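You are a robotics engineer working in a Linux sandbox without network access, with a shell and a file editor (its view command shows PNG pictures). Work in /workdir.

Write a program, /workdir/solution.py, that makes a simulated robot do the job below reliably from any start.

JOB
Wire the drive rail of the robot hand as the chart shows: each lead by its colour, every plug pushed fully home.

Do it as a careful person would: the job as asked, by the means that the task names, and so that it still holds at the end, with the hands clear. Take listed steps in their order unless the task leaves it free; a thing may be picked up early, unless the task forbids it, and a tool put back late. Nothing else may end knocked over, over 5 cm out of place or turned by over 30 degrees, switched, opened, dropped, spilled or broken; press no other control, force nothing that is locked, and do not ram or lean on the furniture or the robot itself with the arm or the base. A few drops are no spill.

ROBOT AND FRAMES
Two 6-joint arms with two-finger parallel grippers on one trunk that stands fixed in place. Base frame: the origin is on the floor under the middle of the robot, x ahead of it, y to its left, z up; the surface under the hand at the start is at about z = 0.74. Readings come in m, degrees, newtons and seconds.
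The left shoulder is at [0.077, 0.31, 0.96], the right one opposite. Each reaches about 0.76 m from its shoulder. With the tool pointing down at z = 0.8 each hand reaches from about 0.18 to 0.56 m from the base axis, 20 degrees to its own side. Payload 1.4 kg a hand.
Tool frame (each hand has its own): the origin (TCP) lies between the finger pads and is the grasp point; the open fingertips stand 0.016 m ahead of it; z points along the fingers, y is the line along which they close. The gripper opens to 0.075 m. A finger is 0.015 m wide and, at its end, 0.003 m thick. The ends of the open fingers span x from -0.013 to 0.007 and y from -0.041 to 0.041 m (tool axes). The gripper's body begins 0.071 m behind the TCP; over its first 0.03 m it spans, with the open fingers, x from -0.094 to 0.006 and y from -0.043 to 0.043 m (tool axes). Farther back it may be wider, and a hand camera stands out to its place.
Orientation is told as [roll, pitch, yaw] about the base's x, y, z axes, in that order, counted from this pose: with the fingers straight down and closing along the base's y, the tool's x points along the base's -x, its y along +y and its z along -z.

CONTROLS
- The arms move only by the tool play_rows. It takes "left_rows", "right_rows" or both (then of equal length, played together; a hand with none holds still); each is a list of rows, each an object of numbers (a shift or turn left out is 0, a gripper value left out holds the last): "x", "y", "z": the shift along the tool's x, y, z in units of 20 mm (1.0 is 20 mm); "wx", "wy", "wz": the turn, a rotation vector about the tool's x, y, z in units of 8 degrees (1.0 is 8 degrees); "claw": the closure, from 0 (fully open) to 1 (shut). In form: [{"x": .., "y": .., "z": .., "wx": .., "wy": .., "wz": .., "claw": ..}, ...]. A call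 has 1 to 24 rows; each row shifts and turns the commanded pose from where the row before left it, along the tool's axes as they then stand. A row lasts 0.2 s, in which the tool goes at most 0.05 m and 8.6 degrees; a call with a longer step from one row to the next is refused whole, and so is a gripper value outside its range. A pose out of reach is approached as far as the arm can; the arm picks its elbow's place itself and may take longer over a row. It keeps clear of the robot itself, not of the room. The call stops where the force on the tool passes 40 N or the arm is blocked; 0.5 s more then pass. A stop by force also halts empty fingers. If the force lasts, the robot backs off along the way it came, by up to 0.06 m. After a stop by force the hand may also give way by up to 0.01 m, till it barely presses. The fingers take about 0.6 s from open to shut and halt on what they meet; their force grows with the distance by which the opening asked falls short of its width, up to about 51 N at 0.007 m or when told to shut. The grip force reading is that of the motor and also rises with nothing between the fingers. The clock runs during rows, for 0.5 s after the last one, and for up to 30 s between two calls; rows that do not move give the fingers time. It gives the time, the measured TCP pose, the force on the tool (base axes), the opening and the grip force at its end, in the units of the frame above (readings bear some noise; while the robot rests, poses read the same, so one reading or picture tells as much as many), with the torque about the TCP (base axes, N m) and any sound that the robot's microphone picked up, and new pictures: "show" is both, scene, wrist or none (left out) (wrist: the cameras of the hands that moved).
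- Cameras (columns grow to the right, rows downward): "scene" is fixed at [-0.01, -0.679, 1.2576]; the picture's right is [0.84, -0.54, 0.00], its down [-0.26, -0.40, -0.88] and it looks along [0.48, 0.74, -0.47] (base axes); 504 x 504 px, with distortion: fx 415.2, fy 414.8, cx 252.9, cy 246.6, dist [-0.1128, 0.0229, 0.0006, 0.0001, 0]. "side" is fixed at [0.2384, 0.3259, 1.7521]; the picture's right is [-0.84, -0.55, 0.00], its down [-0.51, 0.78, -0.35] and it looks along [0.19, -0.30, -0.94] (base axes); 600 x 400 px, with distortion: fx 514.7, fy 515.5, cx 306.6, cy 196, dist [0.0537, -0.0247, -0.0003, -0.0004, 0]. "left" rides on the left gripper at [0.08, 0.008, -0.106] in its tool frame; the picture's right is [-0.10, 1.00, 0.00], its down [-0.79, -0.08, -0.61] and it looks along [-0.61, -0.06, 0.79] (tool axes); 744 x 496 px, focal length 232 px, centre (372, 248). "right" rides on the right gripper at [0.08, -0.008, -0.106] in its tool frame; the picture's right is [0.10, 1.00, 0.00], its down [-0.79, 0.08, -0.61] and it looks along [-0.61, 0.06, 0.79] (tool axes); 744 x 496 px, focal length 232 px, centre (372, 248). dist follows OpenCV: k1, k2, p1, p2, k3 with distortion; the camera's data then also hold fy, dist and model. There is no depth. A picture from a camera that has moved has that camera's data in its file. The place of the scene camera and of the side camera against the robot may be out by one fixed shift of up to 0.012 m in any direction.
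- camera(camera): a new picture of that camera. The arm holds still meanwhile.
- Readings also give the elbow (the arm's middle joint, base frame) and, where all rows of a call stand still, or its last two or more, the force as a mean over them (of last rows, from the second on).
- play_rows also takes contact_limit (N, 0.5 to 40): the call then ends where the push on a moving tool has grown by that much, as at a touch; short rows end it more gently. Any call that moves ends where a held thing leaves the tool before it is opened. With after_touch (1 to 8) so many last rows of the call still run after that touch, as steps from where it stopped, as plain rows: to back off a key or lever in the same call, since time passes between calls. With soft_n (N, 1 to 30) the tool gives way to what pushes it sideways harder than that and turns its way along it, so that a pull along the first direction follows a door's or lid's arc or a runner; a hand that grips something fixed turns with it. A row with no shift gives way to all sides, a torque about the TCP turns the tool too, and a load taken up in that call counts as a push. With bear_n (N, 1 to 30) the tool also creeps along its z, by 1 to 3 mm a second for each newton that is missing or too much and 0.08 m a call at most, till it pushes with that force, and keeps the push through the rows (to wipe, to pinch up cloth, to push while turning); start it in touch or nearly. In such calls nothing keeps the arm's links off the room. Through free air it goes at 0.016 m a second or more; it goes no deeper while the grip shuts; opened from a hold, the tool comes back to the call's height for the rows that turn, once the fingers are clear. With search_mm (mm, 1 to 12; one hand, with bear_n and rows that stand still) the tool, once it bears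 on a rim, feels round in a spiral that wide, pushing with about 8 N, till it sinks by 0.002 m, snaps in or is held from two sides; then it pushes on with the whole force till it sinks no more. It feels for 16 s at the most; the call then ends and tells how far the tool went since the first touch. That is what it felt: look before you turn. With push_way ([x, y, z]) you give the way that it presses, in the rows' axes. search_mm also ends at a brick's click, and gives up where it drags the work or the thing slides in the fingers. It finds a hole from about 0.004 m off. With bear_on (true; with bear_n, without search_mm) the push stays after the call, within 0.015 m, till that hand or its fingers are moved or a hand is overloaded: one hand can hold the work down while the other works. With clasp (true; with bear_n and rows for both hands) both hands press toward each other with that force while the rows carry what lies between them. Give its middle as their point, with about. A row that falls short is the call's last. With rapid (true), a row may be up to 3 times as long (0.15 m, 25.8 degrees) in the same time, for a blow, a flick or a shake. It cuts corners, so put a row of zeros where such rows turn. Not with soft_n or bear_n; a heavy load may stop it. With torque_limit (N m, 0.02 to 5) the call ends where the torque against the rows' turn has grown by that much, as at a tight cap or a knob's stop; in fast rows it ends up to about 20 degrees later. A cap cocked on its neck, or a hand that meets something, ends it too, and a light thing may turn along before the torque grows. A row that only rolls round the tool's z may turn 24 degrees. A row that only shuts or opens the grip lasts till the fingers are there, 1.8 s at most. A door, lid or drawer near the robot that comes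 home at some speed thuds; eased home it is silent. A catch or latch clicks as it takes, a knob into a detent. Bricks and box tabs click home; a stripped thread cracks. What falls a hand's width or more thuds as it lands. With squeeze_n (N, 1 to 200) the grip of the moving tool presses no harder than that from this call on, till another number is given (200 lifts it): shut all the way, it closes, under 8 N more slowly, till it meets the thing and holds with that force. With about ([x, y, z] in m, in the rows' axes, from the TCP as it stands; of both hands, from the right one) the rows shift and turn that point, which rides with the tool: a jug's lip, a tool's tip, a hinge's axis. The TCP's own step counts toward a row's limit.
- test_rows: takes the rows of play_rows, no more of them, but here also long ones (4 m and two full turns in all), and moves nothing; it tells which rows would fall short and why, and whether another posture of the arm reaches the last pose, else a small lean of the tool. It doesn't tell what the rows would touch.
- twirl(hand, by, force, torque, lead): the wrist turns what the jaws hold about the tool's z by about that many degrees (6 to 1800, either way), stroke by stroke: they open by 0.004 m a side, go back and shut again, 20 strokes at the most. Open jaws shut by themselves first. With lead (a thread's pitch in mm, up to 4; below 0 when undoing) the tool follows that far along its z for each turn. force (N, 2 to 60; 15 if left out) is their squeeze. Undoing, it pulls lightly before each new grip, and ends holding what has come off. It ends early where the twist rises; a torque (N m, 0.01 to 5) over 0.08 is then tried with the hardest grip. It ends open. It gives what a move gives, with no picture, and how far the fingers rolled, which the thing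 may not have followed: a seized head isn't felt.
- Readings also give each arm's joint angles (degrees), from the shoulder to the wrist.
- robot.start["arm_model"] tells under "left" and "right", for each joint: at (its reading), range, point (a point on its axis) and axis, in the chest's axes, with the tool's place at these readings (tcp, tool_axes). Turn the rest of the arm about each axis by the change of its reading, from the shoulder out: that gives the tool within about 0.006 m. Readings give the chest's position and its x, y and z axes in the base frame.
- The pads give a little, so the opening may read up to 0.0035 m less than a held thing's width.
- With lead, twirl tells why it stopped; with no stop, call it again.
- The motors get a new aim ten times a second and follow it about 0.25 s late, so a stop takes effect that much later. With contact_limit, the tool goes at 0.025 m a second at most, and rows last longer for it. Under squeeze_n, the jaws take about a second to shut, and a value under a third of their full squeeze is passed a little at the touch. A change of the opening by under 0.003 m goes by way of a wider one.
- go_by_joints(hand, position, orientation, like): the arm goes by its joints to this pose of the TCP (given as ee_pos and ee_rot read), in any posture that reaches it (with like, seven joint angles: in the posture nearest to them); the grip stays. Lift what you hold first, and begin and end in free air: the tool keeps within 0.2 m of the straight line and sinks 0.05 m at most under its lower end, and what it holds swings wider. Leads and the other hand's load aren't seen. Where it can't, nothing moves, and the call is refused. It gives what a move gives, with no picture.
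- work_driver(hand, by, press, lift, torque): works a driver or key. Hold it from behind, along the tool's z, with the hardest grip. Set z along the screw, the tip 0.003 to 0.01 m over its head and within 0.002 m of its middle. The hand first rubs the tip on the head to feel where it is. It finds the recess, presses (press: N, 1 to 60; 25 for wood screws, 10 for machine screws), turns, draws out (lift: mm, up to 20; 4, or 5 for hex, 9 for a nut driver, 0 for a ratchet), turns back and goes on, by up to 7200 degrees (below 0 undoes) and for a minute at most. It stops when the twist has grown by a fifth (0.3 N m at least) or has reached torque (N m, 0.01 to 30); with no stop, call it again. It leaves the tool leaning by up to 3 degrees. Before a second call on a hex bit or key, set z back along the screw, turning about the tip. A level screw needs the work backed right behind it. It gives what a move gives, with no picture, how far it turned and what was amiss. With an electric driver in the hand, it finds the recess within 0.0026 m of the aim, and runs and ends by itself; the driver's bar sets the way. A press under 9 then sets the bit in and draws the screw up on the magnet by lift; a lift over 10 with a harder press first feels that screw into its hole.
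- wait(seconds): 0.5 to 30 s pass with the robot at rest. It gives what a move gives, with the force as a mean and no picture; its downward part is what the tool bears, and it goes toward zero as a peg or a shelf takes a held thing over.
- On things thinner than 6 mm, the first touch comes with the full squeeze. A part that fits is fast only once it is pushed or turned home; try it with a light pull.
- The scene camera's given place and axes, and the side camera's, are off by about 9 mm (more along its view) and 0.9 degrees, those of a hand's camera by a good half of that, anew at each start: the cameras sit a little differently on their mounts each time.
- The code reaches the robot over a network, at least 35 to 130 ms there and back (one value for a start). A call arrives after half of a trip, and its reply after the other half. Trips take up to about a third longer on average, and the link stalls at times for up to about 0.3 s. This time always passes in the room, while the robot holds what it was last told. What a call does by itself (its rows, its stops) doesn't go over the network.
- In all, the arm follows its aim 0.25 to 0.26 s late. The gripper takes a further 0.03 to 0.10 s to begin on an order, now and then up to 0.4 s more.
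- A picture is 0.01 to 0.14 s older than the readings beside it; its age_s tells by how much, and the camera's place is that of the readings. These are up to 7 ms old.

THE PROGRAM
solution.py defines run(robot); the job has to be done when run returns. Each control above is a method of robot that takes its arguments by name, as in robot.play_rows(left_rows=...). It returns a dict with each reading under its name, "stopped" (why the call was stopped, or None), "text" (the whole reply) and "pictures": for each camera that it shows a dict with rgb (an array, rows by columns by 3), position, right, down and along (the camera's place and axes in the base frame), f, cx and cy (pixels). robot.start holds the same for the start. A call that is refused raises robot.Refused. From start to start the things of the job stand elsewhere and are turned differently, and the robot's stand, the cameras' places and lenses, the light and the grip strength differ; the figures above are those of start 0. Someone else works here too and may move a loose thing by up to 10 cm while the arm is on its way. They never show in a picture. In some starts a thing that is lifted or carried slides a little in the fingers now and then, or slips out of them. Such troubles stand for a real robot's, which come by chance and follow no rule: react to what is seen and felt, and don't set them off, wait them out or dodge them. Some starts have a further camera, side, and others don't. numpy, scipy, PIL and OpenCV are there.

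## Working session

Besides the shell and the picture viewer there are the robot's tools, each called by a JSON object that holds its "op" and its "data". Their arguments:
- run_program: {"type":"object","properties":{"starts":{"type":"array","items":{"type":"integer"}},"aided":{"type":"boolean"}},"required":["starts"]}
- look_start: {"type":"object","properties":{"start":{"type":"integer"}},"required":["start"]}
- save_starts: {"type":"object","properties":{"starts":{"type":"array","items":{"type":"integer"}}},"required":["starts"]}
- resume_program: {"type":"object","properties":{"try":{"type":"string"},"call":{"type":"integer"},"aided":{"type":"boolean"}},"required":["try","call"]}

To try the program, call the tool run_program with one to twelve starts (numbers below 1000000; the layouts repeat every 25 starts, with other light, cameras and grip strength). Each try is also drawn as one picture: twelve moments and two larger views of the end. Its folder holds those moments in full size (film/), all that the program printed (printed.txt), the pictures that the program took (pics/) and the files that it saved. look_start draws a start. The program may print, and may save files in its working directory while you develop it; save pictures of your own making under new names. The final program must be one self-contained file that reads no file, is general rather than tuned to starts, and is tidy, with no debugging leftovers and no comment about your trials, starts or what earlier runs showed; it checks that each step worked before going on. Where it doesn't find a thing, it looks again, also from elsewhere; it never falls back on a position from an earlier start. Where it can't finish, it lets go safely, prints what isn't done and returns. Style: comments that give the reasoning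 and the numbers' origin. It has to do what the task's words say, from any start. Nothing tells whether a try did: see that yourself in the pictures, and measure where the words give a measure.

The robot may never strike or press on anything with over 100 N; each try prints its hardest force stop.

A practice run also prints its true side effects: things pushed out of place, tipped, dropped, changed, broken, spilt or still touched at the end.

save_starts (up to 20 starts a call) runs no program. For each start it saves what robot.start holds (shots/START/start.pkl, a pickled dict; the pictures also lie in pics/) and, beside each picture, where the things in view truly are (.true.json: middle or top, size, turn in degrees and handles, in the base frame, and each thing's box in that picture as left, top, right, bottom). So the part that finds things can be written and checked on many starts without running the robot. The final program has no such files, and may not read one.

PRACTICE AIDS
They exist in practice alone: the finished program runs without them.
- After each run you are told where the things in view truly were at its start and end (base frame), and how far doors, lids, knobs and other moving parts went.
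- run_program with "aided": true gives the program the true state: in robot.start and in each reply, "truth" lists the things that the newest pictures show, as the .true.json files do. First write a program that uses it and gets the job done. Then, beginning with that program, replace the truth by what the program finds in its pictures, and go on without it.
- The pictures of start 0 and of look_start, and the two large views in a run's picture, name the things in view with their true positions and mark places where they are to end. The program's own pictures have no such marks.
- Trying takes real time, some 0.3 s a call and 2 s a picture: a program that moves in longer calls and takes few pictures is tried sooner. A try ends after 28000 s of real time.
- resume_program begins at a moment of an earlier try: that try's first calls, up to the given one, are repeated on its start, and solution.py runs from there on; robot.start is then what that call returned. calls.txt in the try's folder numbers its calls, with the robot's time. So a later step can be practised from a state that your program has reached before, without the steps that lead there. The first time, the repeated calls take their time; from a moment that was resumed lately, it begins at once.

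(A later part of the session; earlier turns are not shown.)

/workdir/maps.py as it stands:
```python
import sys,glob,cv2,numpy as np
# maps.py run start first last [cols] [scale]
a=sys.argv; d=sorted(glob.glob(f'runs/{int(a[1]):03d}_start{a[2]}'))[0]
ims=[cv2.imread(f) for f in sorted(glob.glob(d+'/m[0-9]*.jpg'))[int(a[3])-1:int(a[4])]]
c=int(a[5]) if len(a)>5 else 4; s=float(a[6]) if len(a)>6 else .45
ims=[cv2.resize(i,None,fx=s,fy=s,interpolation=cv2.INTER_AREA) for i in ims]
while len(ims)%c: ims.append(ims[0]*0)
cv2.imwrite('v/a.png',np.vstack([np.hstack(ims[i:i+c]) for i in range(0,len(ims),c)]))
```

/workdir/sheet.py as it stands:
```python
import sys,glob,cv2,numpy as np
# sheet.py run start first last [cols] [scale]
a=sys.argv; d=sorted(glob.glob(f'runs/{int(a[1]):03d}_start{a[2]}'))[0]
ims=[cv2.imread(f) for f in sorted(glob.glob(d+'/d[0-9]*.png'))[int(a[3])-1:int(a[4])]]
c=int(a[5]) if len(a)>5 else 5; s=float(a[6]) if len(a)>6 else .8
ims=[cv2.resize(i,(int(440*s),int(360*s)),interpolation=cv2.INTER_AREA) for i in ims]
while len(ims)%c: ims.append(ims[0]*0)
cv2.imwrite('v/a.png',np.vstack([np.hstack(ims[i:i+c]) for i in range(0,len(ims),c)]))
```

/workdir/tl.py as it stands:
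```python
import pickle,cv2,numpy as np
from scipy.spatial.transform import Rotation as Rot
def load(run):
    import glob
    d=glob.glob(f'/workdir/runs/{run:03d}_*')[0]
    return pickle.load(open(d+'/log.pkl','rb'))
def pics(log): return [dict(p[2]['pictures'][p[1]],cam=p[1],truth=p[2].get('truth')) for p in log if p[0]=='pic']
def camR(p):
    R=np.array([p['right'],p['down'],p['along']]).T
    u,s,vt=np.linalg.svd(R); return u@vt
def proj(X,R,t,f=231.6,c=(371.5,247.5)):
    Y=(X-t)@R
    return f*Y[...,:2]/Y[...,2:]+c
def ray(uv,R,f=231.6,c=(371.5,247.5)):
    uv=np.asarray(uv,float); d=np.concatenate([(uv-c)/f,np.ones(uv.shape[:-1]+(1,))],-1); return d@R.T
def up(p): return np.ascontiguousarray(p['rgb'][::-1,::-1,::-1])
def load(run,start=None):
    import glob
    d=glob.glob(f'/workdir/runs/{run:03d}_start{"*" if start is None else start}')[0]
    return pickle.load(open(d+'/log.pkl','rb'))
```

```bash
cd /workdir && cut -c1-230 runs/011_start4/printed.txt | sed 's/  */ /g; s/\[ /[/g; s/ fit .*share/ sh/; s/ w 1[45].[0-9]//' | sed -n '121,400p' | cut -c1-150; python3 maps.py 11 4 1 20
```

```text
280 l F8: [-6.2 -329.7 40.5] [-0.1 -0.1 -0.2] tip [6.8 0.3 0. ] sh 0.58 F [-9.2 2.3 -0.9] n 27 
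281 l F11: [-4.9 -329.7 40.6] [-0.2 0.4 -0.2] tip [8.1 0.3 0. ] sh 0.58 F [-12.9 2. 1.3] n 27 
283 l F14: [-4. -329.6 40.7] [-0.3 0.9 -0.4] tip [9. 0.3 0. ] sh 0.55 F [-8.8 -1.5 2.2] n 26 
284 l F17: [0.2 -329.7 40.6] [-0.5 0.1 -0.2] tip [13.2 0.2 0. ] sh 0.44 F [-10.5 -1.3 2. ] n 25 ['heard: snap']
286 l F20: [0.3 -329.7 40.6] [-0.6 0.5 -0.2] tip [13.3 0.3 0. ] sh 0.53 F [-20.2 2.2 0.6] n 25 
288 l relax: [0.2 -329.7 40.6] [-0.6 0.6 -0.1] tip [13.2 0.3 -0. ] sh 0.51 F [-2.5 0.2 -0.4] n 25 
292 l seated: [1.5 -329.7 40.7] [-0. -0.3 -0.3] off [1.5 0.3 0.2] share 0.89 F [5. -3.3 -0.8] w 74.9 n 33 
 costs [9189. 5320.3 2906.5 2209.1 1005. -10.4] [351, 351, 351, 351, 258, 306]
 green second ['[-38.3 -395.5 6.7] [0.6 -0.9 -19.9]', '[-128.8 -447. 6.7] [0. 0.3 -2.4]', '[-130.1 -495.3 6.3] [-1.3 0.3 -2.5]', '[-83.1 -551.8 6.2] [
296 l hover: [-27.2 -399.9 7.3] [-0.3 -0.4 -20.6] found 1 F [0.2 -1.2 3.1] w 28.3 n 29 
298 l shut: [-27. -398.9 7.4] [0.2 -0.1 -21. ] share 0.70 heel 2.65 free -1.37 held [-12.7 -0.1 23.2] F [-2.8 1.2 1.7] n 24 
301 l standoff: [-29. -385.1 42.6] [0.4 -0.8 -0.5] tip [-16. 1.8 2.3] sh 0.91 F [-4.6 3.3 1.3] n 32 
302 l near: [-14.9 -387.6 41.9] [-0.2 -0.8 -0.1] tip [-1.9 -0.6 1.6] sh 0.85 F [-5.2 5.2 0.4] n 30 
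305 l probe: [-8.6 -387. 40.9] [-0.2 -0.1 -0.2] tip [4.4 -0. 0.4] sh 0.73 F [-2.7 -1.3 1.8] n 28 
307 l F8: [-5.6 -386.9 41. ] [-0.2 0.1 -0.2] tip [7.4 0. 0.5] sh 0.59 F [-11.7 2.9 -0.3] n 28 
308 l F11: [-4.7 -386.9 41.1] [-0.4 0.4 -0.4] tip [8.3 0.1 0.5] sh 0.71 F [-13. 2.5 2.2] n 28 
310 l F14: [-1.3 -386.9 41. ] [-0.5 0.3 -0.3] tip [11.7 0. 0.5] sh 0.68 F [-14.1 1.5 1.5] n 27 ['heard: snap']
311 l F17: [0.1 -386.9 41. ] [-0.4 0.6 -0.3] tip [13.1 0. 0.4] sh 0.56 F [-15.4 -1.1 2.7] n 27 
313 l F20: [0.2 -386.9 41. ] [-0.4 0.7 -0.3] tip [13.2 0. 0.4] sh 0.56 F [-22.2 2.1 3.7] n 27 
315 l relax: [0.1 -386.9 41. ] [-0.5 0.7 -0.3] tip [13.1 0. 0.3] sh 0.58 F [0.6 -5. 2.8] n 27 
== ('green', 427, 481)
 green first ['[-161.7 -685.4 5.6] [-0.2 0.8 -14.4]', '[-150.9 -637.8 6.4] [-0.2 0.9 -14.4]', '[-86.2 -599.2 6.5] [-1. 0.8 -4.2]', '[-128.1 -446.9 6.2
326 r hover: [-114.5 -447.4 5.8] [0.9 0.3 -1.6] found 1 F [0.2 -0.6 2.5] w 28.6 n 33 
329 r shut: [-114.8 -446.8 7.1] [0.5 -0. -1.1] share 0.76 heel 1.48 free -0.34 held [-13.2 0.7 22.6] F [-1.4 -2.1 2.5] n 31 
332 r standoff: [-31.9 -425.8 40.8] [-0.2 0.3 -0.4] tip [-18.9 1.1 0.2] sh 0.81 F [-4.6 -3.3 2.8] n 31 
334 r near: [-15.6 -426. 40.5] [0.1 0. -0.3] tip [-2.6 0.9 0. ] sh 0.85 F [-5.8 -3.7 0.8] n 26 
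336 r probe: [-9.7 -426. 39.8] [0.6 -0.4 -0.2] tip [3.3 1. -0.6] sh 0.74 F [-2.7 0.1 -0.6] n 26 
338 r F8: [-8.2 -425.9 40. ] [0.4 0.1 -0.2] tip [4.8 1. -0.5] sh 0.75 F [-9.1 -3.2 -1.8] n 27 
339 r F11: [-5.5 -425.9 39.9] [0.7 -0.2 -0.3] tip [7.5 1. -0.5] sh 0.62 F [-10. -1.6 -1.9] n 26 
341 r F14: [-4.2 -426. 40. ] [0.8 0.2 -0.1] tip [8.8 1. -0.5] sh 0.68 F [-9.8 1.9 -0.4] n 26 
342 r F17: [-1.1 -426.1 40.1] [1.1 -0.1 -0.1] tip [11.9 0.9 -0.4] sh 0.57 F [-12.3 0.7 -0.8] n 25 
344 r F20: [3.3 -427.1 39.7] [0.8 0.3 -0.5] tip [16.3 -0.2 -0.9] sh 0.64 F [-12.6 1.4 -0.4] n 15 ['heard: snap']
346 r relax: [0.4 -426.1 40.2] [0.7 0.8 0.4] tip [13.4 0.9 -0.5] sh 0.55 F [2.6 2.6 0. ] n 25 
350 r seated: [1.1 -426.8 40.8] [-0.3 -0.4 -0.6] off [1.1 0.2 0.3] share 0.71 F [-0.4 -0.4 -1. ] w 74.6 n 27 
 costs [4557. 2440.6 621.5 -9.9 74.1] [354, 354, 354, 309, 354]
 green second ['[-101.6 -517.5 6.6] [0.1 0.7 -58.2]', '[-83.2 -551.3 6.4] [-0.9 0.9 -3.9]', '[-86.1 -599.6 6.2] [-1.7 0.9 -4.4]', '[-150.5 -638.7 5.6]
354 r hover: [-94.3 -530.1 6.3] [-0.3 -0.1 -58.2] found 1 F [-1.4 -1.9 1.8] w 27.8 n 10 
357 r shut: [-93.6 -528.9 6.9] [-0.4 -0. -57.6] share 0.60 heel 2.96 free -0.20 held [-11.7 0.7 23.7] F [-4.3 -2.1 2.1] n 10 
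360 r standoff: [-32.7 -482.1 35.8] [-1. 1.6 -1.3] tip [-19.7 -1.4 -5. ] sh 0.86 F [-4.2 -2.2 1.7] n 32 
362 r near: [-17.2 -481. 40.5] [-0.1 -0. -0.5] tip [-4.2 -0.1 -0. ] sh 0.78 F [-3.2 -1.4 0.6] n 30 
364 r probe: [-10. -480.7 40. ] [0.2 -0.2 -0.3] tip [3. 0.2 -0.5] sh 0.69 F [0.5 0.3 -0.7] n 28 
366 r F8: [-7.6 -480.3 40. ] [0.3 -0.2 -0.1] tip [5.4 0.7 -0.4] sh 0.67 F [-2.9 1. -0.7] n 27 
368 r F11: [-4.8 -480.3 40. ] [0.6 -0.2 -0.3] tip [8.2 0.6 -0.5] sh 0.61 F [-9.3 -1.9 -2.4] n 26 
369 r F14: [-4. -480.4 40.1] [0.6 0.1 -0.2] tip [9. 0.6 -0.5] sh 0.67 F [-14.8 -2.8 -2.6] n 26 
371 r F17: [-2.7 -480.4 40.1] [0.8 0.3 -0. ] tip [10.3 0.6 -0.5] sh 0.63 F [-17.9 -1. -1.1] n 25 
372 r F20: [1.3 -480.4 40. ] [0.9 -0.3 -0.2] tip [14.3 0.6 -0.4] sh 0.59 F [-18. -3. -1.9] n 25 ['heard: snap']
374 r relax: [1.2 -480.4 40.1] [0.7 0.3 -0.1] tip [14.2 0.6 -0.5] sh 0.57 F [-1.7 -0.5 -1.3] n 25 
== ('green', 521, 575)
 green first ['[-162.2 -684.4 6.7] [0.9 0.7 -13.8]', '[-82.7 -550.8 6.4] [2.2 2. -2.3]', '[-150.7 -638. 6.4] [-0.9 0.8 -14. ]', '[-86. -599.2 6.4] [-1
381 r hover: [-69.6 -551.7 6.1] [0.2 0.1 -3.4] found 1 F [-0.5 0.3 2.4] w 28.3 n 24 
384 r shut: [-70.3 -550. 6.7] [-0.5 -0.1 -2.6] share 0.80 heel 1.78 free -0.51 held [-12.3 0.5 22.8] F [-0.4 -0.1 2.4] n 19 
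386 r standoff: [-30.7 -520.5 39.6] [-0.1 -0. -0.4] tip [-17.7 0.5 -0.9] sh 0.81 F [-5.2 -2.1 2. ] n 28 
388 r near: [-15.2 -520.2 40.9] [0.1 -0.4 -0.4] tip [-2.2 0.8 0.5] sh 0.80 F [-4.8 -1.4 0.6] n 25 
390 r probe: [-10.7 -521.1 40.3] [0.1 -0.1 -0.4] tip [2.3 -0.2 -0.1] sh 0.75 F [-5.6 -3.8 -1.6] n 26 
392 r near: [-15.6 -522. 37.6] [-0.1 -0.1 -0.1] tip [-2.6 -1. -2.9] sh 0.71 F [3.7 1.9 -2.5] n 25 
394 r probe: [-10.3 -520.1 40.2] [-0.1 -0.5 -0.3] tip [2.7 0.9 -0.1] sh 0.81 F [-5.8 -2.7 -1.8] n 26 
396 r near: [-14.4 -522.1 40.9] [-0.3 -0.1 -0.2] tip [-1.4 -1.1 0.5] sh 0.81 F [4.9 3.6 -3.3] n 26 
398 r probe: [-11. -520.4 41.9] [-0.2 -0.3 -0.2] tip [2. 0.5 1.5] sh 0.84 F [-1.3 0.1 -1.7] n 26 
400 r near: [-14.5 -522. 39.3] [-0.2 -0.1 -0.3] tip [-1.5 -1.1 -1.2] sh 0.88 F [3.3 1.4 -1.8] n 25 
402 r probe: [-10.4 -519.9 40.4] [-0.1 -0.5 -0.3] tip [2.6 1. -0. ] sh 0.77 F [0.3 0.5 -1.2] n 26 
404 r near: [-15.8 -522.4 40.7] [-0.2 -0.2 -0.2] tip [-2.8 -1.5 0.2] sh 0.77 F [-3.1 -0.6 -1.4] n 26 
406 r probe: [-12.2 -522.1 41.4] [-0. -0. -0.3] tip [0.8 -1.2 0.9] sh 0.73 F [-2.1 1. 1.1] n 26 
408 r near: [-14.4 -523.1 38.1] [-0.1 -0.2 -0.3] tip [-1.4 -2.2 -2.4] sh 0.61 F [2.2 0.9 0.3] n 26 
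410 r probe: [-9.1 -520.2 40.3] [-0.2 -0.6 -0.3] tip [3.9 0.7 -0.1] sh 0.61 F [-6.5 -2. 1.5] n 26 
412 r F8: [-6.7 -520.3 40.4] [0.1 -0.4 -0.3] tip [6.3 0.6 0. ] sh 0.70 F [-8.7 -1.4 -2.6] n 25 
413 r F11: [-4.9 -520.4 40.5] [-0.1 0. -0.3] tip [8.1 0.6 -0. ] sh 0.73 F [-13.8 -2.2 -1.5] n 24 
415 r F14: [-4.2 -520.4 40.5] [0.1 0.1 -0.2] tip [8.8 0.5 -0. ] sh 0.59 F [-13. -0.5 0.6] n 23 
417 r F17: [-1.9 -520.5 40.5] [0.3 0.1 -0.2] tip [11.1 0.4 -0. ] sh 0.57 F [-12.2 -1.4 -1.6] n 23 
418 r F20: [0.9 -520.7 40.5] [0.5 -0.1 -0.2] tip [13.9 0.3 -0. ] sh 0.57 F [-17.6 -1.6 -3.2] n 16 ['heard: snap']
420 r relax: [0.5 -520.6 40.5] [0.5 0.1 -0. ] tip [13.5 0.4 -0. ] sh 0.55 F [1.3 1.1 -1.8] n 23 
425 r seated: [-0.5 -521.2 40.6] [-0.1 -0.3 -0.6] off [-0.5 -0.2 0.1] share 0.67 F [5. 3.6 -0.7] w 74.9 n 23 
 costs [2457.8 1054.7] [324, 276]
 green second ['[-151. -637.7 6.6] [0.9 1.2 -14. ]', '[-162. -684.7 6.1] [-0.6 0.9 -14. ]'] real 951
428 r hover: [-137. -641. 5.8] [0.2 -0.1 -13.2] found 1 F [-0.2 -0.5 4. ] w 28.1 n 15 
431 r shut: [-137.9 -639.2 7.2] [-0.1 -0.1 -11.8] share 0.73 heel 1.83 free -1.03 held [-13. 0.9 22.8] F [-2.1 -0.2 1.9] n 13 
434 r standoff: [-30.6 -575.3 39.9] [-0.2 0.3 -0.6] tip [-17.6 -0.4 -0.7] sh 0.94 F [-4.9 -0.3 1.8] n 23 
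435 r near: [-15.6 -574.6 41.7] [0. -0.3 -0.3] tip [-2.6 0.3 1.3] sh 0.86 F [-5. 0. 1.8] n 22 
438 r probe: [-10.4 -574.5 40.5] [0.1 -0.2 -0.1] tip [2.6 0.5 0.1] sh 0.75 F [-6.5 -0.3 -1.6] n 21 
439 r near: [-14.2 -576.5 38.9] [-0.1 -0.1 -0.3] tip [-1.2 -1.5 -1.5] sh 0.83 F [5.3 1.3 -3.8] n 21 
442 r probe: [-10.2 -574.3 40.5] [0. -0.4 -0.2] tip [2.8 0.6 0.1] sh 0.68 F [-5.3 -2.2 -3.1] n 21 
443 r near: [-14.7 -576.2 41.7] [-0.2 -0.2 -0.2] tip [-1.7 -1.2 1.2] sh 0.79 F [0.4 0. -1.2] n 21 
445 r probe: [-11.1 -574.4 42. ] [-0.1 -0.3 -0.1] tip [1.9 0.5 1.6] sh 0.87 F [1.5 1.6 -1.9] n 21 
447 r near: [-15.6 -574.5 40.6] [-0.2 -0.3 -0.1] tip [-2.6 0.4 0.1] sh 0.73 F [0.6 0.2 -2. ] n 22 
450 r probe: [-11.1 -573.3 41.3] [-0.2 -0.3 -0.1] tip [1.9 1.7 0.8] sh 0.77 F [-4.3 -0.5 -0.6] n 21 
451 r near: [-15.3 -575.3 40.8] [-0.3 -0.1 -0.2] tip [-2.3 -0.4 0.4] sh 0.75 F [-1.6 -1.1 -1. ] n 22 
454 r probe: [-11. -574.4 41.4] [0.3 -0.2 0.1] tip [2. 0.6 0.9] sh 0.72 F [-6.4 -1.6 -1.9] n 21 
455 r near: [-15.2 -576.3 38.5] [0. -0.3 -0.2] tip [-2.2 -1.3 -2. ] sh 0.79 F [2.1 0.2 -0.2] n 22 
458 r probe: [-8.7 -573.9 41.1] [-0.1 -0.9 -0.1] tip [4.3 1.1 0.7] sh 0.86 F [-0.8 -0.7 2.2] n 21 
459 r F8: [-7.9 -573.9 41.4] [0.1 -0.2 -0. ] tip [5.1 1.1 0.9] sh 0.82 F [-1.9 0.5 -3.5] n 20 
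461 r F11: [-5.9 -573.9 41.3] [0.2 -0.3 -0. ] tip [7.1 1.1 0.9] sh 0.74 F [1.4 2.8 -5. ] n 21 
462 r F14: [-5.1 -573.9 41.4] [0.3 0. -0.1] tip [7.9 1.1 0.9] sh 0.58 F [-8.4 1.4 -1.8] n 20 
464 r F17: [-4.2 -573.9 41.4] [0.4 0. -0.1] tip [8.8 1.1 0.9] sh 0.62 F [-6.7 1.3 -2.6] n 20 
465 r F20: [-1.7 -574. 41.4] [0.3 -0.2 -0. ] tip [11.3 1. 0.9] sh 0.58 F [-14.7 -1.9 -2.7] n 21 
467 r F23: [0.2 -574.1 41.4] [0.7 -0.1 0.1] tip [13.2 0.9 0.9] sh 0.65 F [-19.3 -1.8 -5.8] n 19 ['heard: snap']
469 r relax: [0.1 -574.1 41.4] [0.5 0.2 0.1] tip [13.1 0.9 0.8] sh 0.64 F [1.9 1.5 -5.6] n 19 
== ('green', 615, 669)
 green first ['[-67.4 -605. 6.3] [-3.1 0.8 -40.2]', '[-143. -686.7 6.3] [3. 0.5 -81.8]'] real 1065
478 r hover: [-57.9 -614.5 6.5] [0.4 -0.1 -41.1] found 1 F [0.3 0.3 2.4] w 28.1 n 10 
481 r shut: [-57.8 -613.5 7.5] [0.1 -0.1 -39.7] share 0.79 heel 2.80 free -1.86 held [-13.6 0.7 24.1] F [0.1 0.4 1.6] n 7 
484 r standoff: [-32. -612.5 38.8] [0.1 1.2 -0.7] tip [-19. 2.3 -2. ] sh 0.87 F [-4.9 -1.1 1.6] n 19 
485 r near: [-17.1 -614.6 41.5] [0. 0.1 -0.2] tip [-4.1 0.3 0.9] sh 0.75 F [-3.2 0.3 2.1] n 18 
488 r probe: [-11.9 -615.1 42. ] [0.3 -0.1 -0.2] tip [1.1 -0.2 1.5] sh 0.70 F [-8.2 -1.3 1.6] n 19 
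490 r near: [-15.1 -616.2 39.7] [0.1 -0.1 -0.3] tip [-2.1 -1.3 -0.8] sh 0.72 F [3. 0.3 -2.1] n 18 
492 r probe: [-11.2 -614. 41.9] [-0. -0.5 0. ] tip [1.8 1. 1.5] sh 0.64 F [-6.1 -0.4 -0.9] n 19 
493 r near: [-16.5 -615.1 41.6] [-0. -0.2 0. ] tip [-3.5 -0.1 1.1] sh 0.71 F [-3. -0.9 -0.9] n 18 
496 r probe: [-11.8 -614.1 42.6] [-0.1 -0.1 0. ] tip [1.2 0.9 2.2] sh 0.75 F [-0.7 0. 0.9] n 19 
498 r near: [-15.9 -614.8 39.6] [0. -0.2 -0.1] tip [-2.9 0.2 -0.9] sh 0.80 F [-0.1 -0.6 -2.5] n 18 
500 r probe: [-11.2 -613.7 41.9] [-0. -0.3 0. ] tip [1.8 1.3 1.5] sh 0.64 F [-4.6 -0.1 -0.3] n 19 
502 r near: [-16.7 -616. 40.2] [0. -0.1 -0.1] tip [-3.7 -1.1 -0.3] sh 0.77 F [-2.6 0.1 -1.3] n 18 
504 r probe: [-11.9 -615.7 42.4] [0.3 -0.3 -0.2] tip [1.1 -0.7 1.9] sh 0.70 F [-7.5 -1.5 1.3] n 19 
506 r near: [-15.2 -616.4 39.1] [0.1 -0.3 -0.2] tip [-2.2 -1.4 -1.3] sh 0.70 F [2.6 0.2 -1.3] n 18 
508 r probe: [-10.4 -613.8 39.7] [0.1 -0.5 0. ] tip [2.6 1.2 -0.7] sh 0.65 F [-4.4 -0.7 -1.2] n 18 
510 r near: [-16.7 -615.5 42.6] [-0. 0.1 -0. ] tip [-3.7 -0.5 2. ] sh 0.79 F [0.1 0.4 -3.6] n 19 
512 r probe: [-12.3 -614.7 45. ] [-0.1 -0. 0.1] tip [0.7 0.3 4.5] sh 0.75 F [-4. -0.3 1.5] n 19 
 green first ['[-81.5 -616.8 6.1] [-1.1 0.9 -42. ]', '[-142.7 -686.8 6.3] [1.7 0.4 -83. ]'] real 1182
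521 r hover: [-72.6 -626.2 6.6] [0.6 0.5 -43.2] found 1 F [-0.2 -0.5 2.7] w 28.1 n 14 
524 r shut: [-71.6 -625.8 6.9] [-0.4 -0.1 -40.7] share 0.87 heel 3.04 free -0.63 held [-13. 1.2 24.8] F [0.6 1. 1.9] n 10 
527 r standoff: [-32.2 -612.9 37.7] [0.3 1.3 -0.8] tip [-19.2 1.9 -3.2] sh 0.91 F [-4.6 0.7 2.1] n 19 
528 r near: [-15.6 -614.2 41.9] [0.2 0. -0.2] tip [-2.6 0.8 1.4] sh 0.68 F [-5.1 -0.7 1.4] n 19 
531 r probe: [-10.5 -614.1 41.8] [0.1 -0.4 0.1] tip [2.5 0.9 1.4] sh 0.76 F [-2.1 1.3 0.5] n 19 
533 r near: [-15.8 -615.7 39.2] [0.1 -0.1 0. ] tip [-2.8 -0.7 -1.3] sh 0.77 F [4.1 1.3 -3.6] n 19 
535 r probe: [-11.7 -615. 41. ] [0. -0.1 -0. ] tip [1.3 -0.1 0.5] sh 0.74 F [-7. -1. 3.3] n 19 
537 r near: [-15.8 -616. 41.1] [-0. -0.1 -0.1] tip [-2.8 -1. 0.7] sh 0.76 F [-1.2 0. -2.3] n 19 
539 r probe: [-11.7 -615.1 43. ] [0.1 -0.2 -0. ] tip [1.3 -0.1 2.5] sh 0.78 F [0.3 0.9 0.1] n 19 
541 r near: [-15.6 -615.7 40.6] [0.1 -0.2 -0. ] tip [-2.6 -0.7 0.1] sh 0.75 F [-1.5 -0.8 -0.2] n 19 
543 r probe: [-10.7 -612.9 42.5] [0. -0.4 0.2] tip [2.3 2.1 2.1] sh 0.85 F [-5.6 -1. -0.1] n 19 
545 r near: [-15.7 -615.5 40.8] [0.2 -0.1 -0.1] tip [-2.7 -0.5 0.3] sh 0.72 F [-1.3 0.6 -1. ] n 19 
547 r probe: [-11.7 -615.8 42.7] [0.2 -0.1 -0.1] tip [1.3 -0.8 2.2] sh 0.76 F [-6.2 -0.3 2.5] n 19 
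549 r near: [-14.9 -616.5 39. ] [0.2 -0.2 -0.1] tip [-1.9 -1.5 -1.4] sh 0.70 F [2. -0.7 -0.2] n 19 
551 r probe: [-11.7 -615.4 40.1] [0. 0.1 -0.2] tip [1.3 -0.5 -0.5] sh 0.74 F [-8. -1.5 0.2] n 19 
553 r near: [-15.3 -615.9 43.1] [0.1 -0.4 -0.1] tip [-2.3 -0.9 2.7] sh 0.72 F [3.2 0.4 -1.4] n 19 
555 r probe: [-12.1 -614.7 45.1] [-0. -0.1 -0. ] tip [0.9 0.3 4.6] sh 0.74 F [-6.1 -0.8 1.7] n 19 
 green first ['[-74.2 -614.7 6.2] [-2.7 0.6 -41.5]', '[-142.4 -686.9 6.1] [2.8 0.1 -83.2]'] real 1290
565 r hover: [-64.8 -624.3 6.4] [0.2 0. -42.1] found 1 F [-0.6 0.6 2.8] w 28.3 n 12 
568 r shut: [-63.7 -622.2 6.8] [-0.1 -0.1 -40. ] share 0.86 heel 4.25 free -1.04 held [-12.2 1.1 25.8] F [0.8 1.2 0.3] n 8 
571 r standoff: [-31.5 -613.2 38.6] [0.2 1.2 -0.9] tip [-18.5 1.6 -2.2] sh 0.77 F [-5.3 -1.1 1.1] n 19 
572 r near: [-17.9 -614.3 40.9] [0.1 0.1 -0.3] tip [-4.9 0.6 0.4] sh 0.66 F [-3.4 -0.4 1.1] n 19 
575 r probe: [-11.4 -614.8 42.1] [0.2 -0.1 -0.1] tip [1.6 0.2 1.6] sh 0.67 F [-4.1 -0.4 1.2] n 19 
577 r near: [-16. -615.9 39.6] [0.2 -0.1 -0.1] tip [-3. -0.9 -0.9] sh 0.72 F [2.6 0.2 -2.2] n 19 
579 r probe: [-10.6 -614. 42. ] [0.2 -0.3 0.1] tip [2.4 1. 1.6] sh 0.76 F [-2. -0.4 0.3] n 19 
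581 r near: [-15.4 -615. 42.9] [0.1 0.1 -0. ] tip [-2.4 0. 2.4] sh 0.62 F [1.3 0. -2.6] n 19 
583 r probe: [-11.8 -614.1 43.8] [-0.1 0. 0. ] tip [1.2 0.9 3.3] sh 0.72 F [-7.4 -1.7 1.4] n 19 
585 r near: [-15.6 -614.7 40.8] [-0. -0.1 -0.2] tip [-2.6 0.3 0.4] sh 0.70 F [0.3 -0.5 -3.4] n 19 
587 r probe: [-11. -613.1 42.5] [0. -0.3 -0. ] tip [2. 1.9 2.1] sh 0.69 F [-8.3 -0.6 -0.9] n 19 
589 r near: [-15. -614.9 41.2] [0.2 -0.1 -0.1] tip [-2. 0. 0.7] sh 0.69 F [-0.5 0.5 -0.2] n 19 
592 r probe: [-11.5 -615.3 42.4] [0.3 0.1 -0.2] tip [1.5 -0.3 1.9] sh 0.72 F [-7.7 -0.5 0.6] n 19 
593 r near: [-14.5 -616.4 39.3] [0.2 -0. -0.3] tip [-1.5 -1.5 -1.2] sh 0.69 F [3.6 0.3 -0.6] n 19 
596 r probe: [-9.6 -613.8 40.3] [0.2 -0.4 0. ] tip [3.4 1.2 -0.1] sh 0.66 F [-1.7 0.3 -0.1] n 19 
597 r F8: [-8.6 -613.6 40.5] [0.2 0.1 -0. ] tip [4.4 1.4 -0. ] sh 0.64 F [-7.6 -1.2 -4. ] n 19 
599 r F11: [-7.7 -613.7 40.5] [0.2 0.2 0. ] tip [5.3 1.3 -0. ] sh 0.64 F [-9.3 -1.5 -4.6] n 18 
600 r F14: [-5.5 -613.6 40.5] [0.3 0.1 0. ] tip [7.5 1.4 -0. ] sh 0.58 F [-12.4 -0.6 -6.3] n 18 
602 r F17: [-3.8 -613.6 40.5] [0.4 0.1 -0.1] tip [9.2 1.4 -0. ] sh 0.61 F [-14.4 -1.7 -5.6] n 17 
604 r F20: [-3.2 -613.6 40.6] [0.6 0.4 -0.1] tip [9.8 1.3 -0. ] sh 0.62 F [-12.4 -0.4 -5.8] n 17 
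605 r F23: [-0.2 -613.7 40.5] [0.6 0.1 0. ] tip [12.8 1.3 0. ] sh 0.62 F [-12. -1.3 -6.2] n 17 
606 r F26: [1.1 -613.8 40.5] [0.5 -0. 0. ] tip [14.1 1.3 0. ] sh 0.58 F [-19.9 0. -8.2] n 17 ['heard: snap']
609 r relax: [0.9 -613.8 40.6] [0.6 0.7 0.1] tip [13.9 1.3 -0.1] sh 0.61 F [6.1 1.4 -10.3] n 17 
613 r seated: [2.4 -614.7 40.8] [-0.3 -0.4 -0.3] off [2.4 0.3 0.3] share 0.57 F [-0.5 -0.6 -1. ] w 74.9 n 23 
 costs [1172.3] [150]
 green second ['[-142.6 -686.9 6.2] [0.5 0.7 -83. ]'] real 1398
618 r hover: [-144.6 -710.9 7.5] [-1. -1.8 -84. ] found 1 F [-0.3 -0.3 1.6] w 28.3 n 0 
621 r shut: [-144.1 -709.4 7.3] [-0.4 -0.2 -84.1] share 0.73 heel 3.17 free -1.50 held [-11.8 0.3 23.4] F [-2. -0.2 3.6] n 0 
625 r standoff: [-29.9 -658. 37. ] [0.7 3.4 -0.7] tip [-16.9 10.8 -4.3] sh 0.83 F [-4.3 0.4 1.5] n 15 
627 r near: [-17. -668.8 41.5] [0.5 0.6 -0.2] tip [-4. 0.2 0.9] sh 0.70 F [-2.5 0.5 -0.3] n 16 
629 r probe: [-11.7 -668.9 43.2] [0.3 0.1 0. ] tip [1.3 0.1 2.7] sh 0.75 F [-2.6 0.6 1.8] n 15 
631 r near: [-15.8 -669.1 39.8] [0.3 -0.1 0.1] tip [-2.8 -0.1 -0.7] sh 0.73 F [4.4 0.9 -1.4] n 16 
634 r probe: [-10.5 -669. 41.7] [0.3 0. 0.1] tip [2.5 0. 1.2] sh 0.69 F [-7.2 0.1 0.1] n 15 
635 r near: [-14.8 -670. 43.5] [0.1 -0.1 -0. ] tip [-1.8 -1. 3. ] sh 0.72 F [-2.6 -0.6 0. ] n 16 
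638 r probe: [-11.7 -669.8 44.1] [0.1 0.3 0. ] tip [1.3 -0.8 3.5] sh 0.64 F [-2.8 -0.2 2.4] n 15 
639 r near: [-15. -669. 41.6] [0. 0.2 0.2] tip [-2. 0.1 1.1] sh 0.68 F [2. 0.4 -2.6] n 16 
642 r probe: [-11. -668.6 42.3] [0. 0.2 0.1] tip [2. 0.4 1.7] sh 0.71 F [-0.2 0.5 0.7] n 15 
644 r near: [-15.2 -669.9 41.2] [0.2 -0. 0.1] tip [-2.2 -0.9 0.7] sh 0.69 F [4.1 0.4 -1.7] n 16 
646 r probe: [-11.7 -671. 42.9] [0.4 0.2 -0. ] tip [1.3 -2. 2.3] sh 0.73 F [-2. -0.1 2. ] n 15 
648 r near: [-13.8 -671.1 41. ] [0.2 -0.3 -0.1] tip [-0.8 -2.1 0.5] sh 0.74 F [1.8 0.1 0.8] n 15 
650 r probe: [-9.6 -669. 39.8] [0.3 -0.2 0.2] tip [3.4 0. -0.6] sh 0.72 F [-6.1 0.3 -1.8] n 15 
651 r F8: [-9.2 -668.9 40. ] [0.3 0.3 0.2] tip [3.8 0.2 -0.5] sh 0.76 F [-6.7 -0.5 -4.9] n 15 
653 r F11: [-8.7 -668.8 40. ] [0.3 0.3 0.2] tip [4.3 0.2 -0.6] sh 0.67 F [-7.6 -0.5 -5.4] n 15 
654 r F14: [-7.6 -668.8 40.1] [0.3 0.2 0.1] tip [5.4 0.3 -0.5] sh 0.68 F [-11. -0.9 -7.7] n 15 
656 r F17: [-5.5 -668.8 40.1] [0.3 0.2 0.1] tip [7.5 0.2 -0.5] sh 0.53 F [-8.3 1.1 -9.2] n 16 
658 r F20: [-4.1 -668.8 40. ] [0.3 0.1 0.1] tip [8.9 0.2 -0.5] sh 0.55 F [-13.5 -0.9 -9.8] n 16 
659 r F23: [-3.1 -668.8 40.1] [0.5 0.3 0.1] tip [9.9 0.2 -0.5] sh 0.65 F [-16.9 1.5 -9.8] n 15 
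661 r F26: [-0. -668.8 40.1] [0.5 -0. 0.1] tip [13. 0.2 -0.4] sh 0.54 F [-14.5 -0.3 -9.7] n 15 ['heard: snap']
664 r relax: [-0.3 -668.8 40.1] [0.5 0.6 0.1] tip [12.7 0.2 -0.5] sh 0.62 F [3.6 0.1 -10.6] n 14 
 end [] real 1506
 end [] real 1509
 end [] real 1515
real 1515
```

View /workdir/v/a.png

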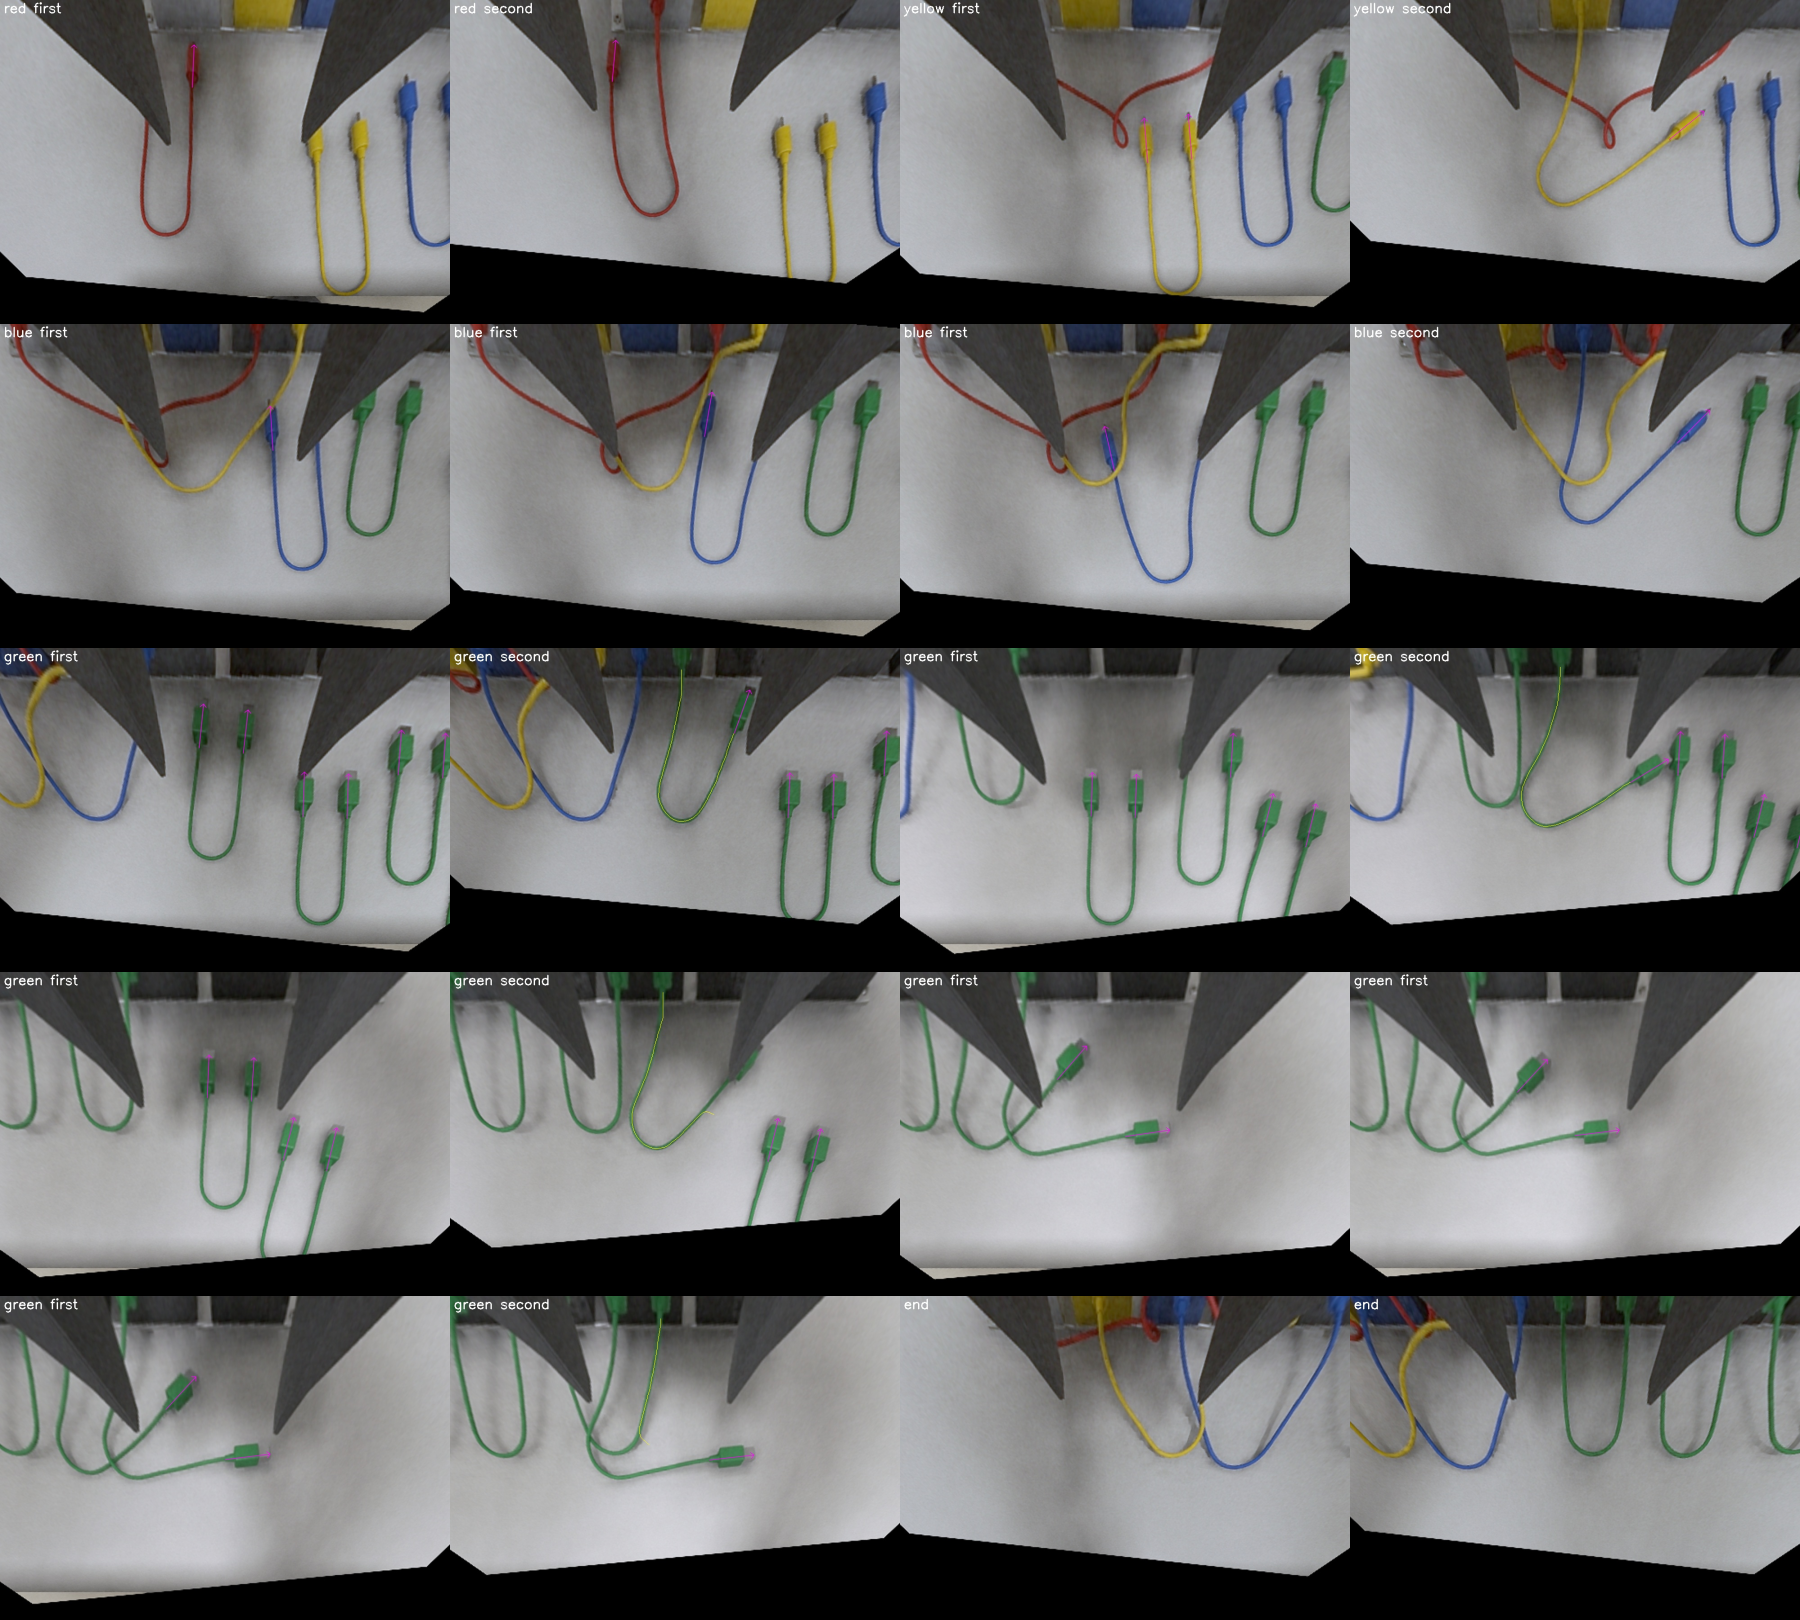

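```bash
cd /workdir && ls runs/011_start4/pics | wc -l && python3 sheet.py 11 4 26 55 6 .7; head -30 runs/011_start4/calls.txt | cut -c1-150
```

```text
606
1 2.0 s play_rows
2 10.9 s play_rows
3 13.4 s play_rows
4 15.7 s play_rows
5 18.1 s play_rows
6 20.8 s play_rows
7 23.6 s play_rows
8 25.9 s play_rows
9 26.0 s camera
10 28.4 s play_rows
11 28.5 s camera
12 30.2 s play_rows
13 31.1 s play_rows
14 31.2 s camera
15 33.5 s play_rows
16 33.6 s camera
17 34.9 s play_rows
18 35.0 s camera
19 37.2 s play_rows
20 37.2 s camera
21 38.8 s play_rows
22 38.8 s camera
23 40.1 s play_rows
24 40.2 s camera
25 41.5 s play_rows
26 41.5 s camera
27 42.9 s play_rows
28 43.0 s camera
29 44.3 s play_rows
30 44.4 s camera
```

View /workdir/v/a.png

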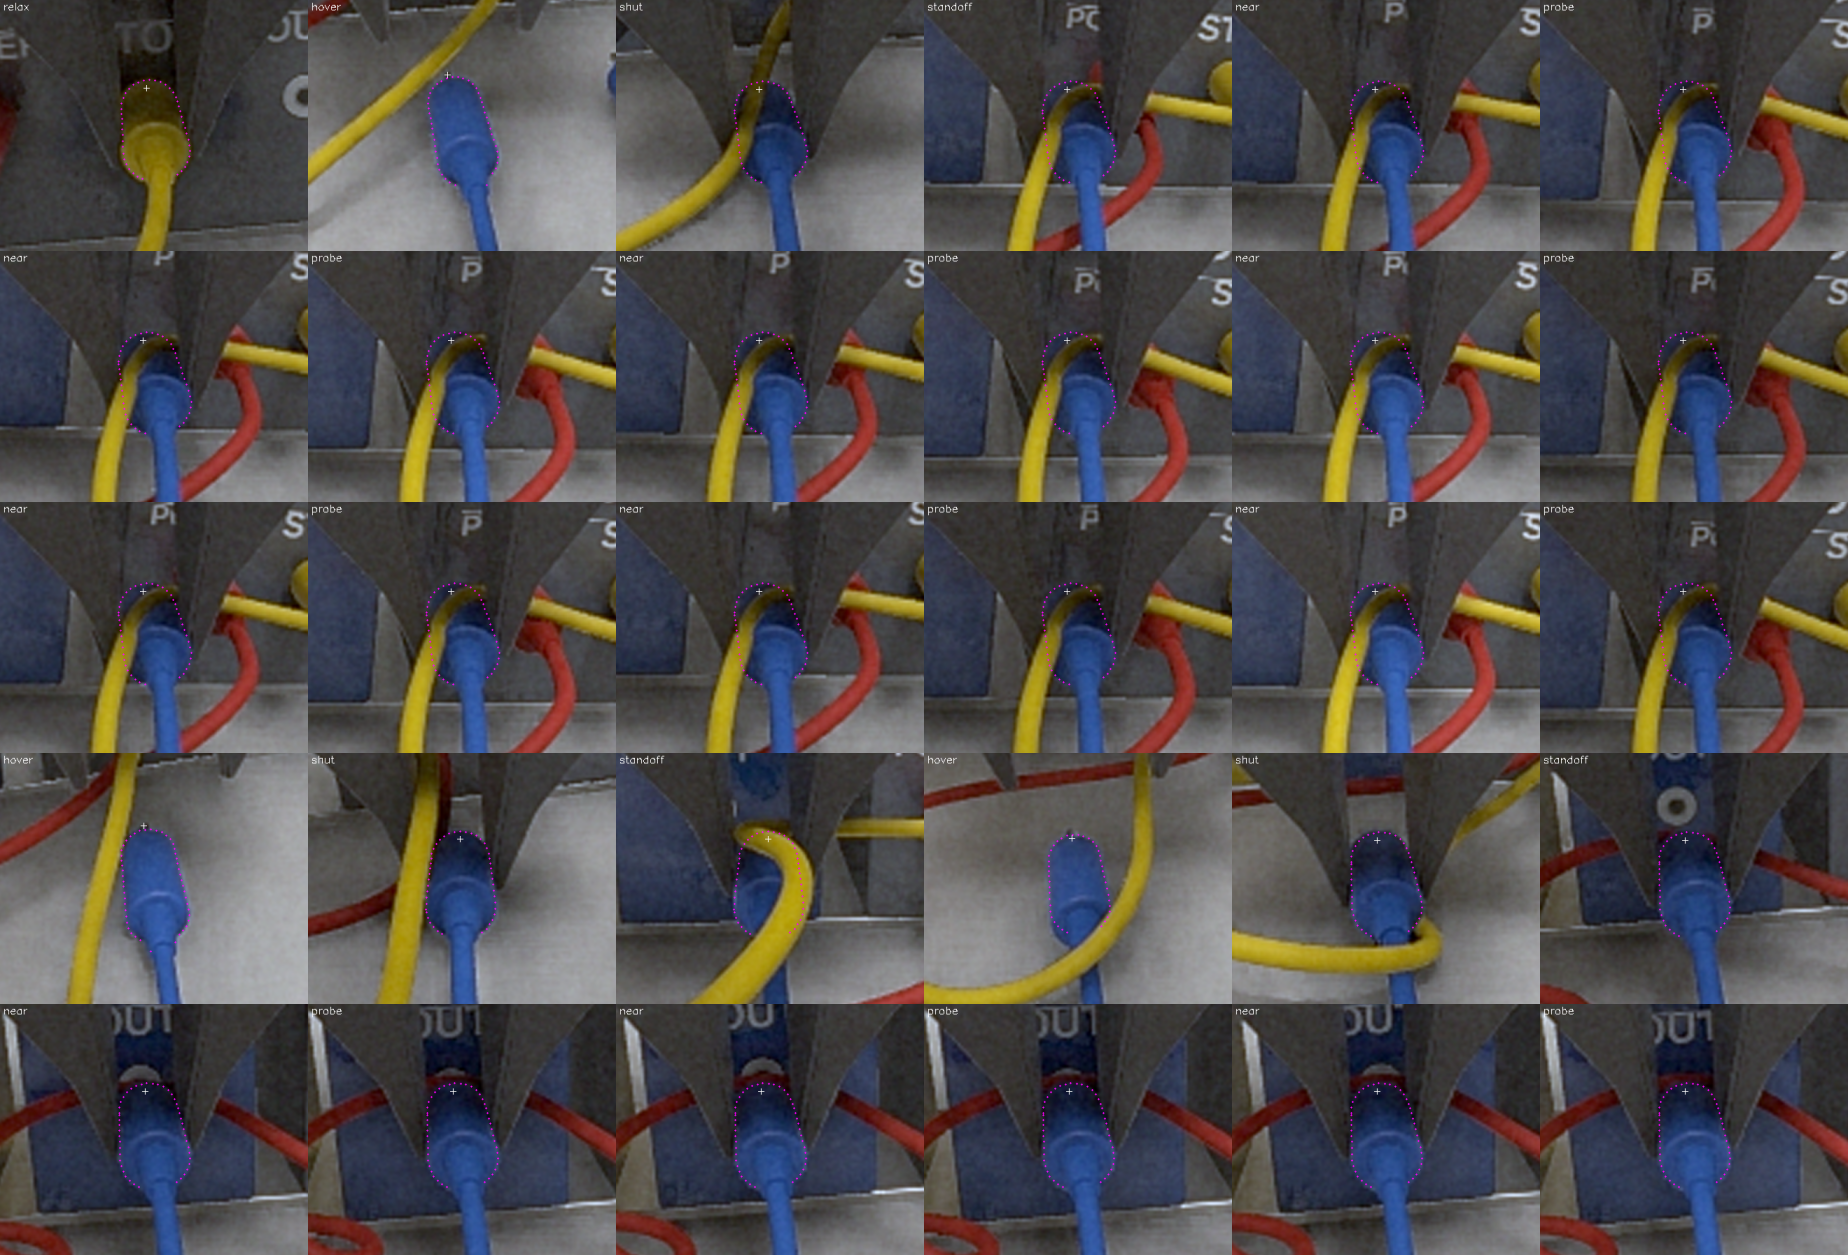

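```bash
cd /workdir
cat m20.py; cat m19.py | head -30
```

```text
from lib import *
import lib,tl,pickle,time
exec(open('dbg.py').read())
OUT=pickle.load(open('poses5.pkl','rb')); rows=[]
for s in range(12):
    P=tl.pics(tl.load(5,s)); k=1
    v=View(P[k]); v.pose=OUT[s][k]; w=table_white(v); v=View(P[k],w); v.pose=OUT[s][k]
    v.fingers=np.float32((v.grey<.45*np.median(v.grey[:150]))&(np.mgrid[:496,:744][0]>200))
    found=sorted([p for p,sh in find_plugs(v,'green')],key=lambda p:-p.t[1])
    im=show_map(v,[('green',p,0) for p in found],CORD)[::-1,::-1].copy()
    cost=cord_costs(v,'green',found); t=time.time(); txt=''
    for i,p in enumerate(found):
        paths={}; c=follow_cord(v,cost,p,found,paths); c[i]=np.inf; j,j2=np.argsort(c)[:2]
        txt+=f' {i}>{j} {c[j]:.0f}/{c[j2]:.0f} L{3*len(paths[j])}'
        if i<j: cv2.polylines(im,[np.round(paths[j][:,::-1]*2).astype(np.int32)],False,(0,255,255),1)
    print(s,txt,f'{time.time()-t:.1f}s')
    rows.append(im[::-1,::-1][40:,1000:2200])
cv2.imwrite('v/a.png',cv2.resize(np.vstack([np.hstack(rows[i:i+3]) for i in range(0,12,3)]),None,fx=.5,fy=.5,interpolation=cv2.INTER_AREA))
from lib import *
import tl,pickle,time
exec(open('dbg.py').read())
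OUT=pickle.load(open('poses5.pkl','rb')); rows=[]
for s in range(12):
    P=tl.pics(tl.load(5,s)); 
    for k in range(8):
        v=View(P[k]); v.pose=OUT[s][k]
        if s==0: print(k,P[k]['cam'],v.pose.t,np.degrees(np.arcsin(v.pose.R[2,2])))
    ims=[];txt=''
    for k in (2,3):
        v=View(P[k]); v.pose=OUT[s][k]; w=table_white(v); v=View(P[k],w); v.pose=OUT[s][k]
        t=time.time(); found=[(c,p,sh) for c in HUES for p,sh in find_plugs(v,c)]
        txt+=' | '+' '.join(f'{c[0]}{sh:.2f}' for c,p,sh in found)+f' {time.time()-t:.1f}s'
        ims.append(show_map(v,found))
    print(s,txt)
    rows.append(np.hstack([ims[0][:,:1160],ims[1][:,1160:]])[40:600,200:2200])
cv2.imwrite('v/a.png',cv2.resize(np.vstack(rows[:4]),None,fx=.75,fy=.75,interpolation=cv2.INTER_AREA))
```

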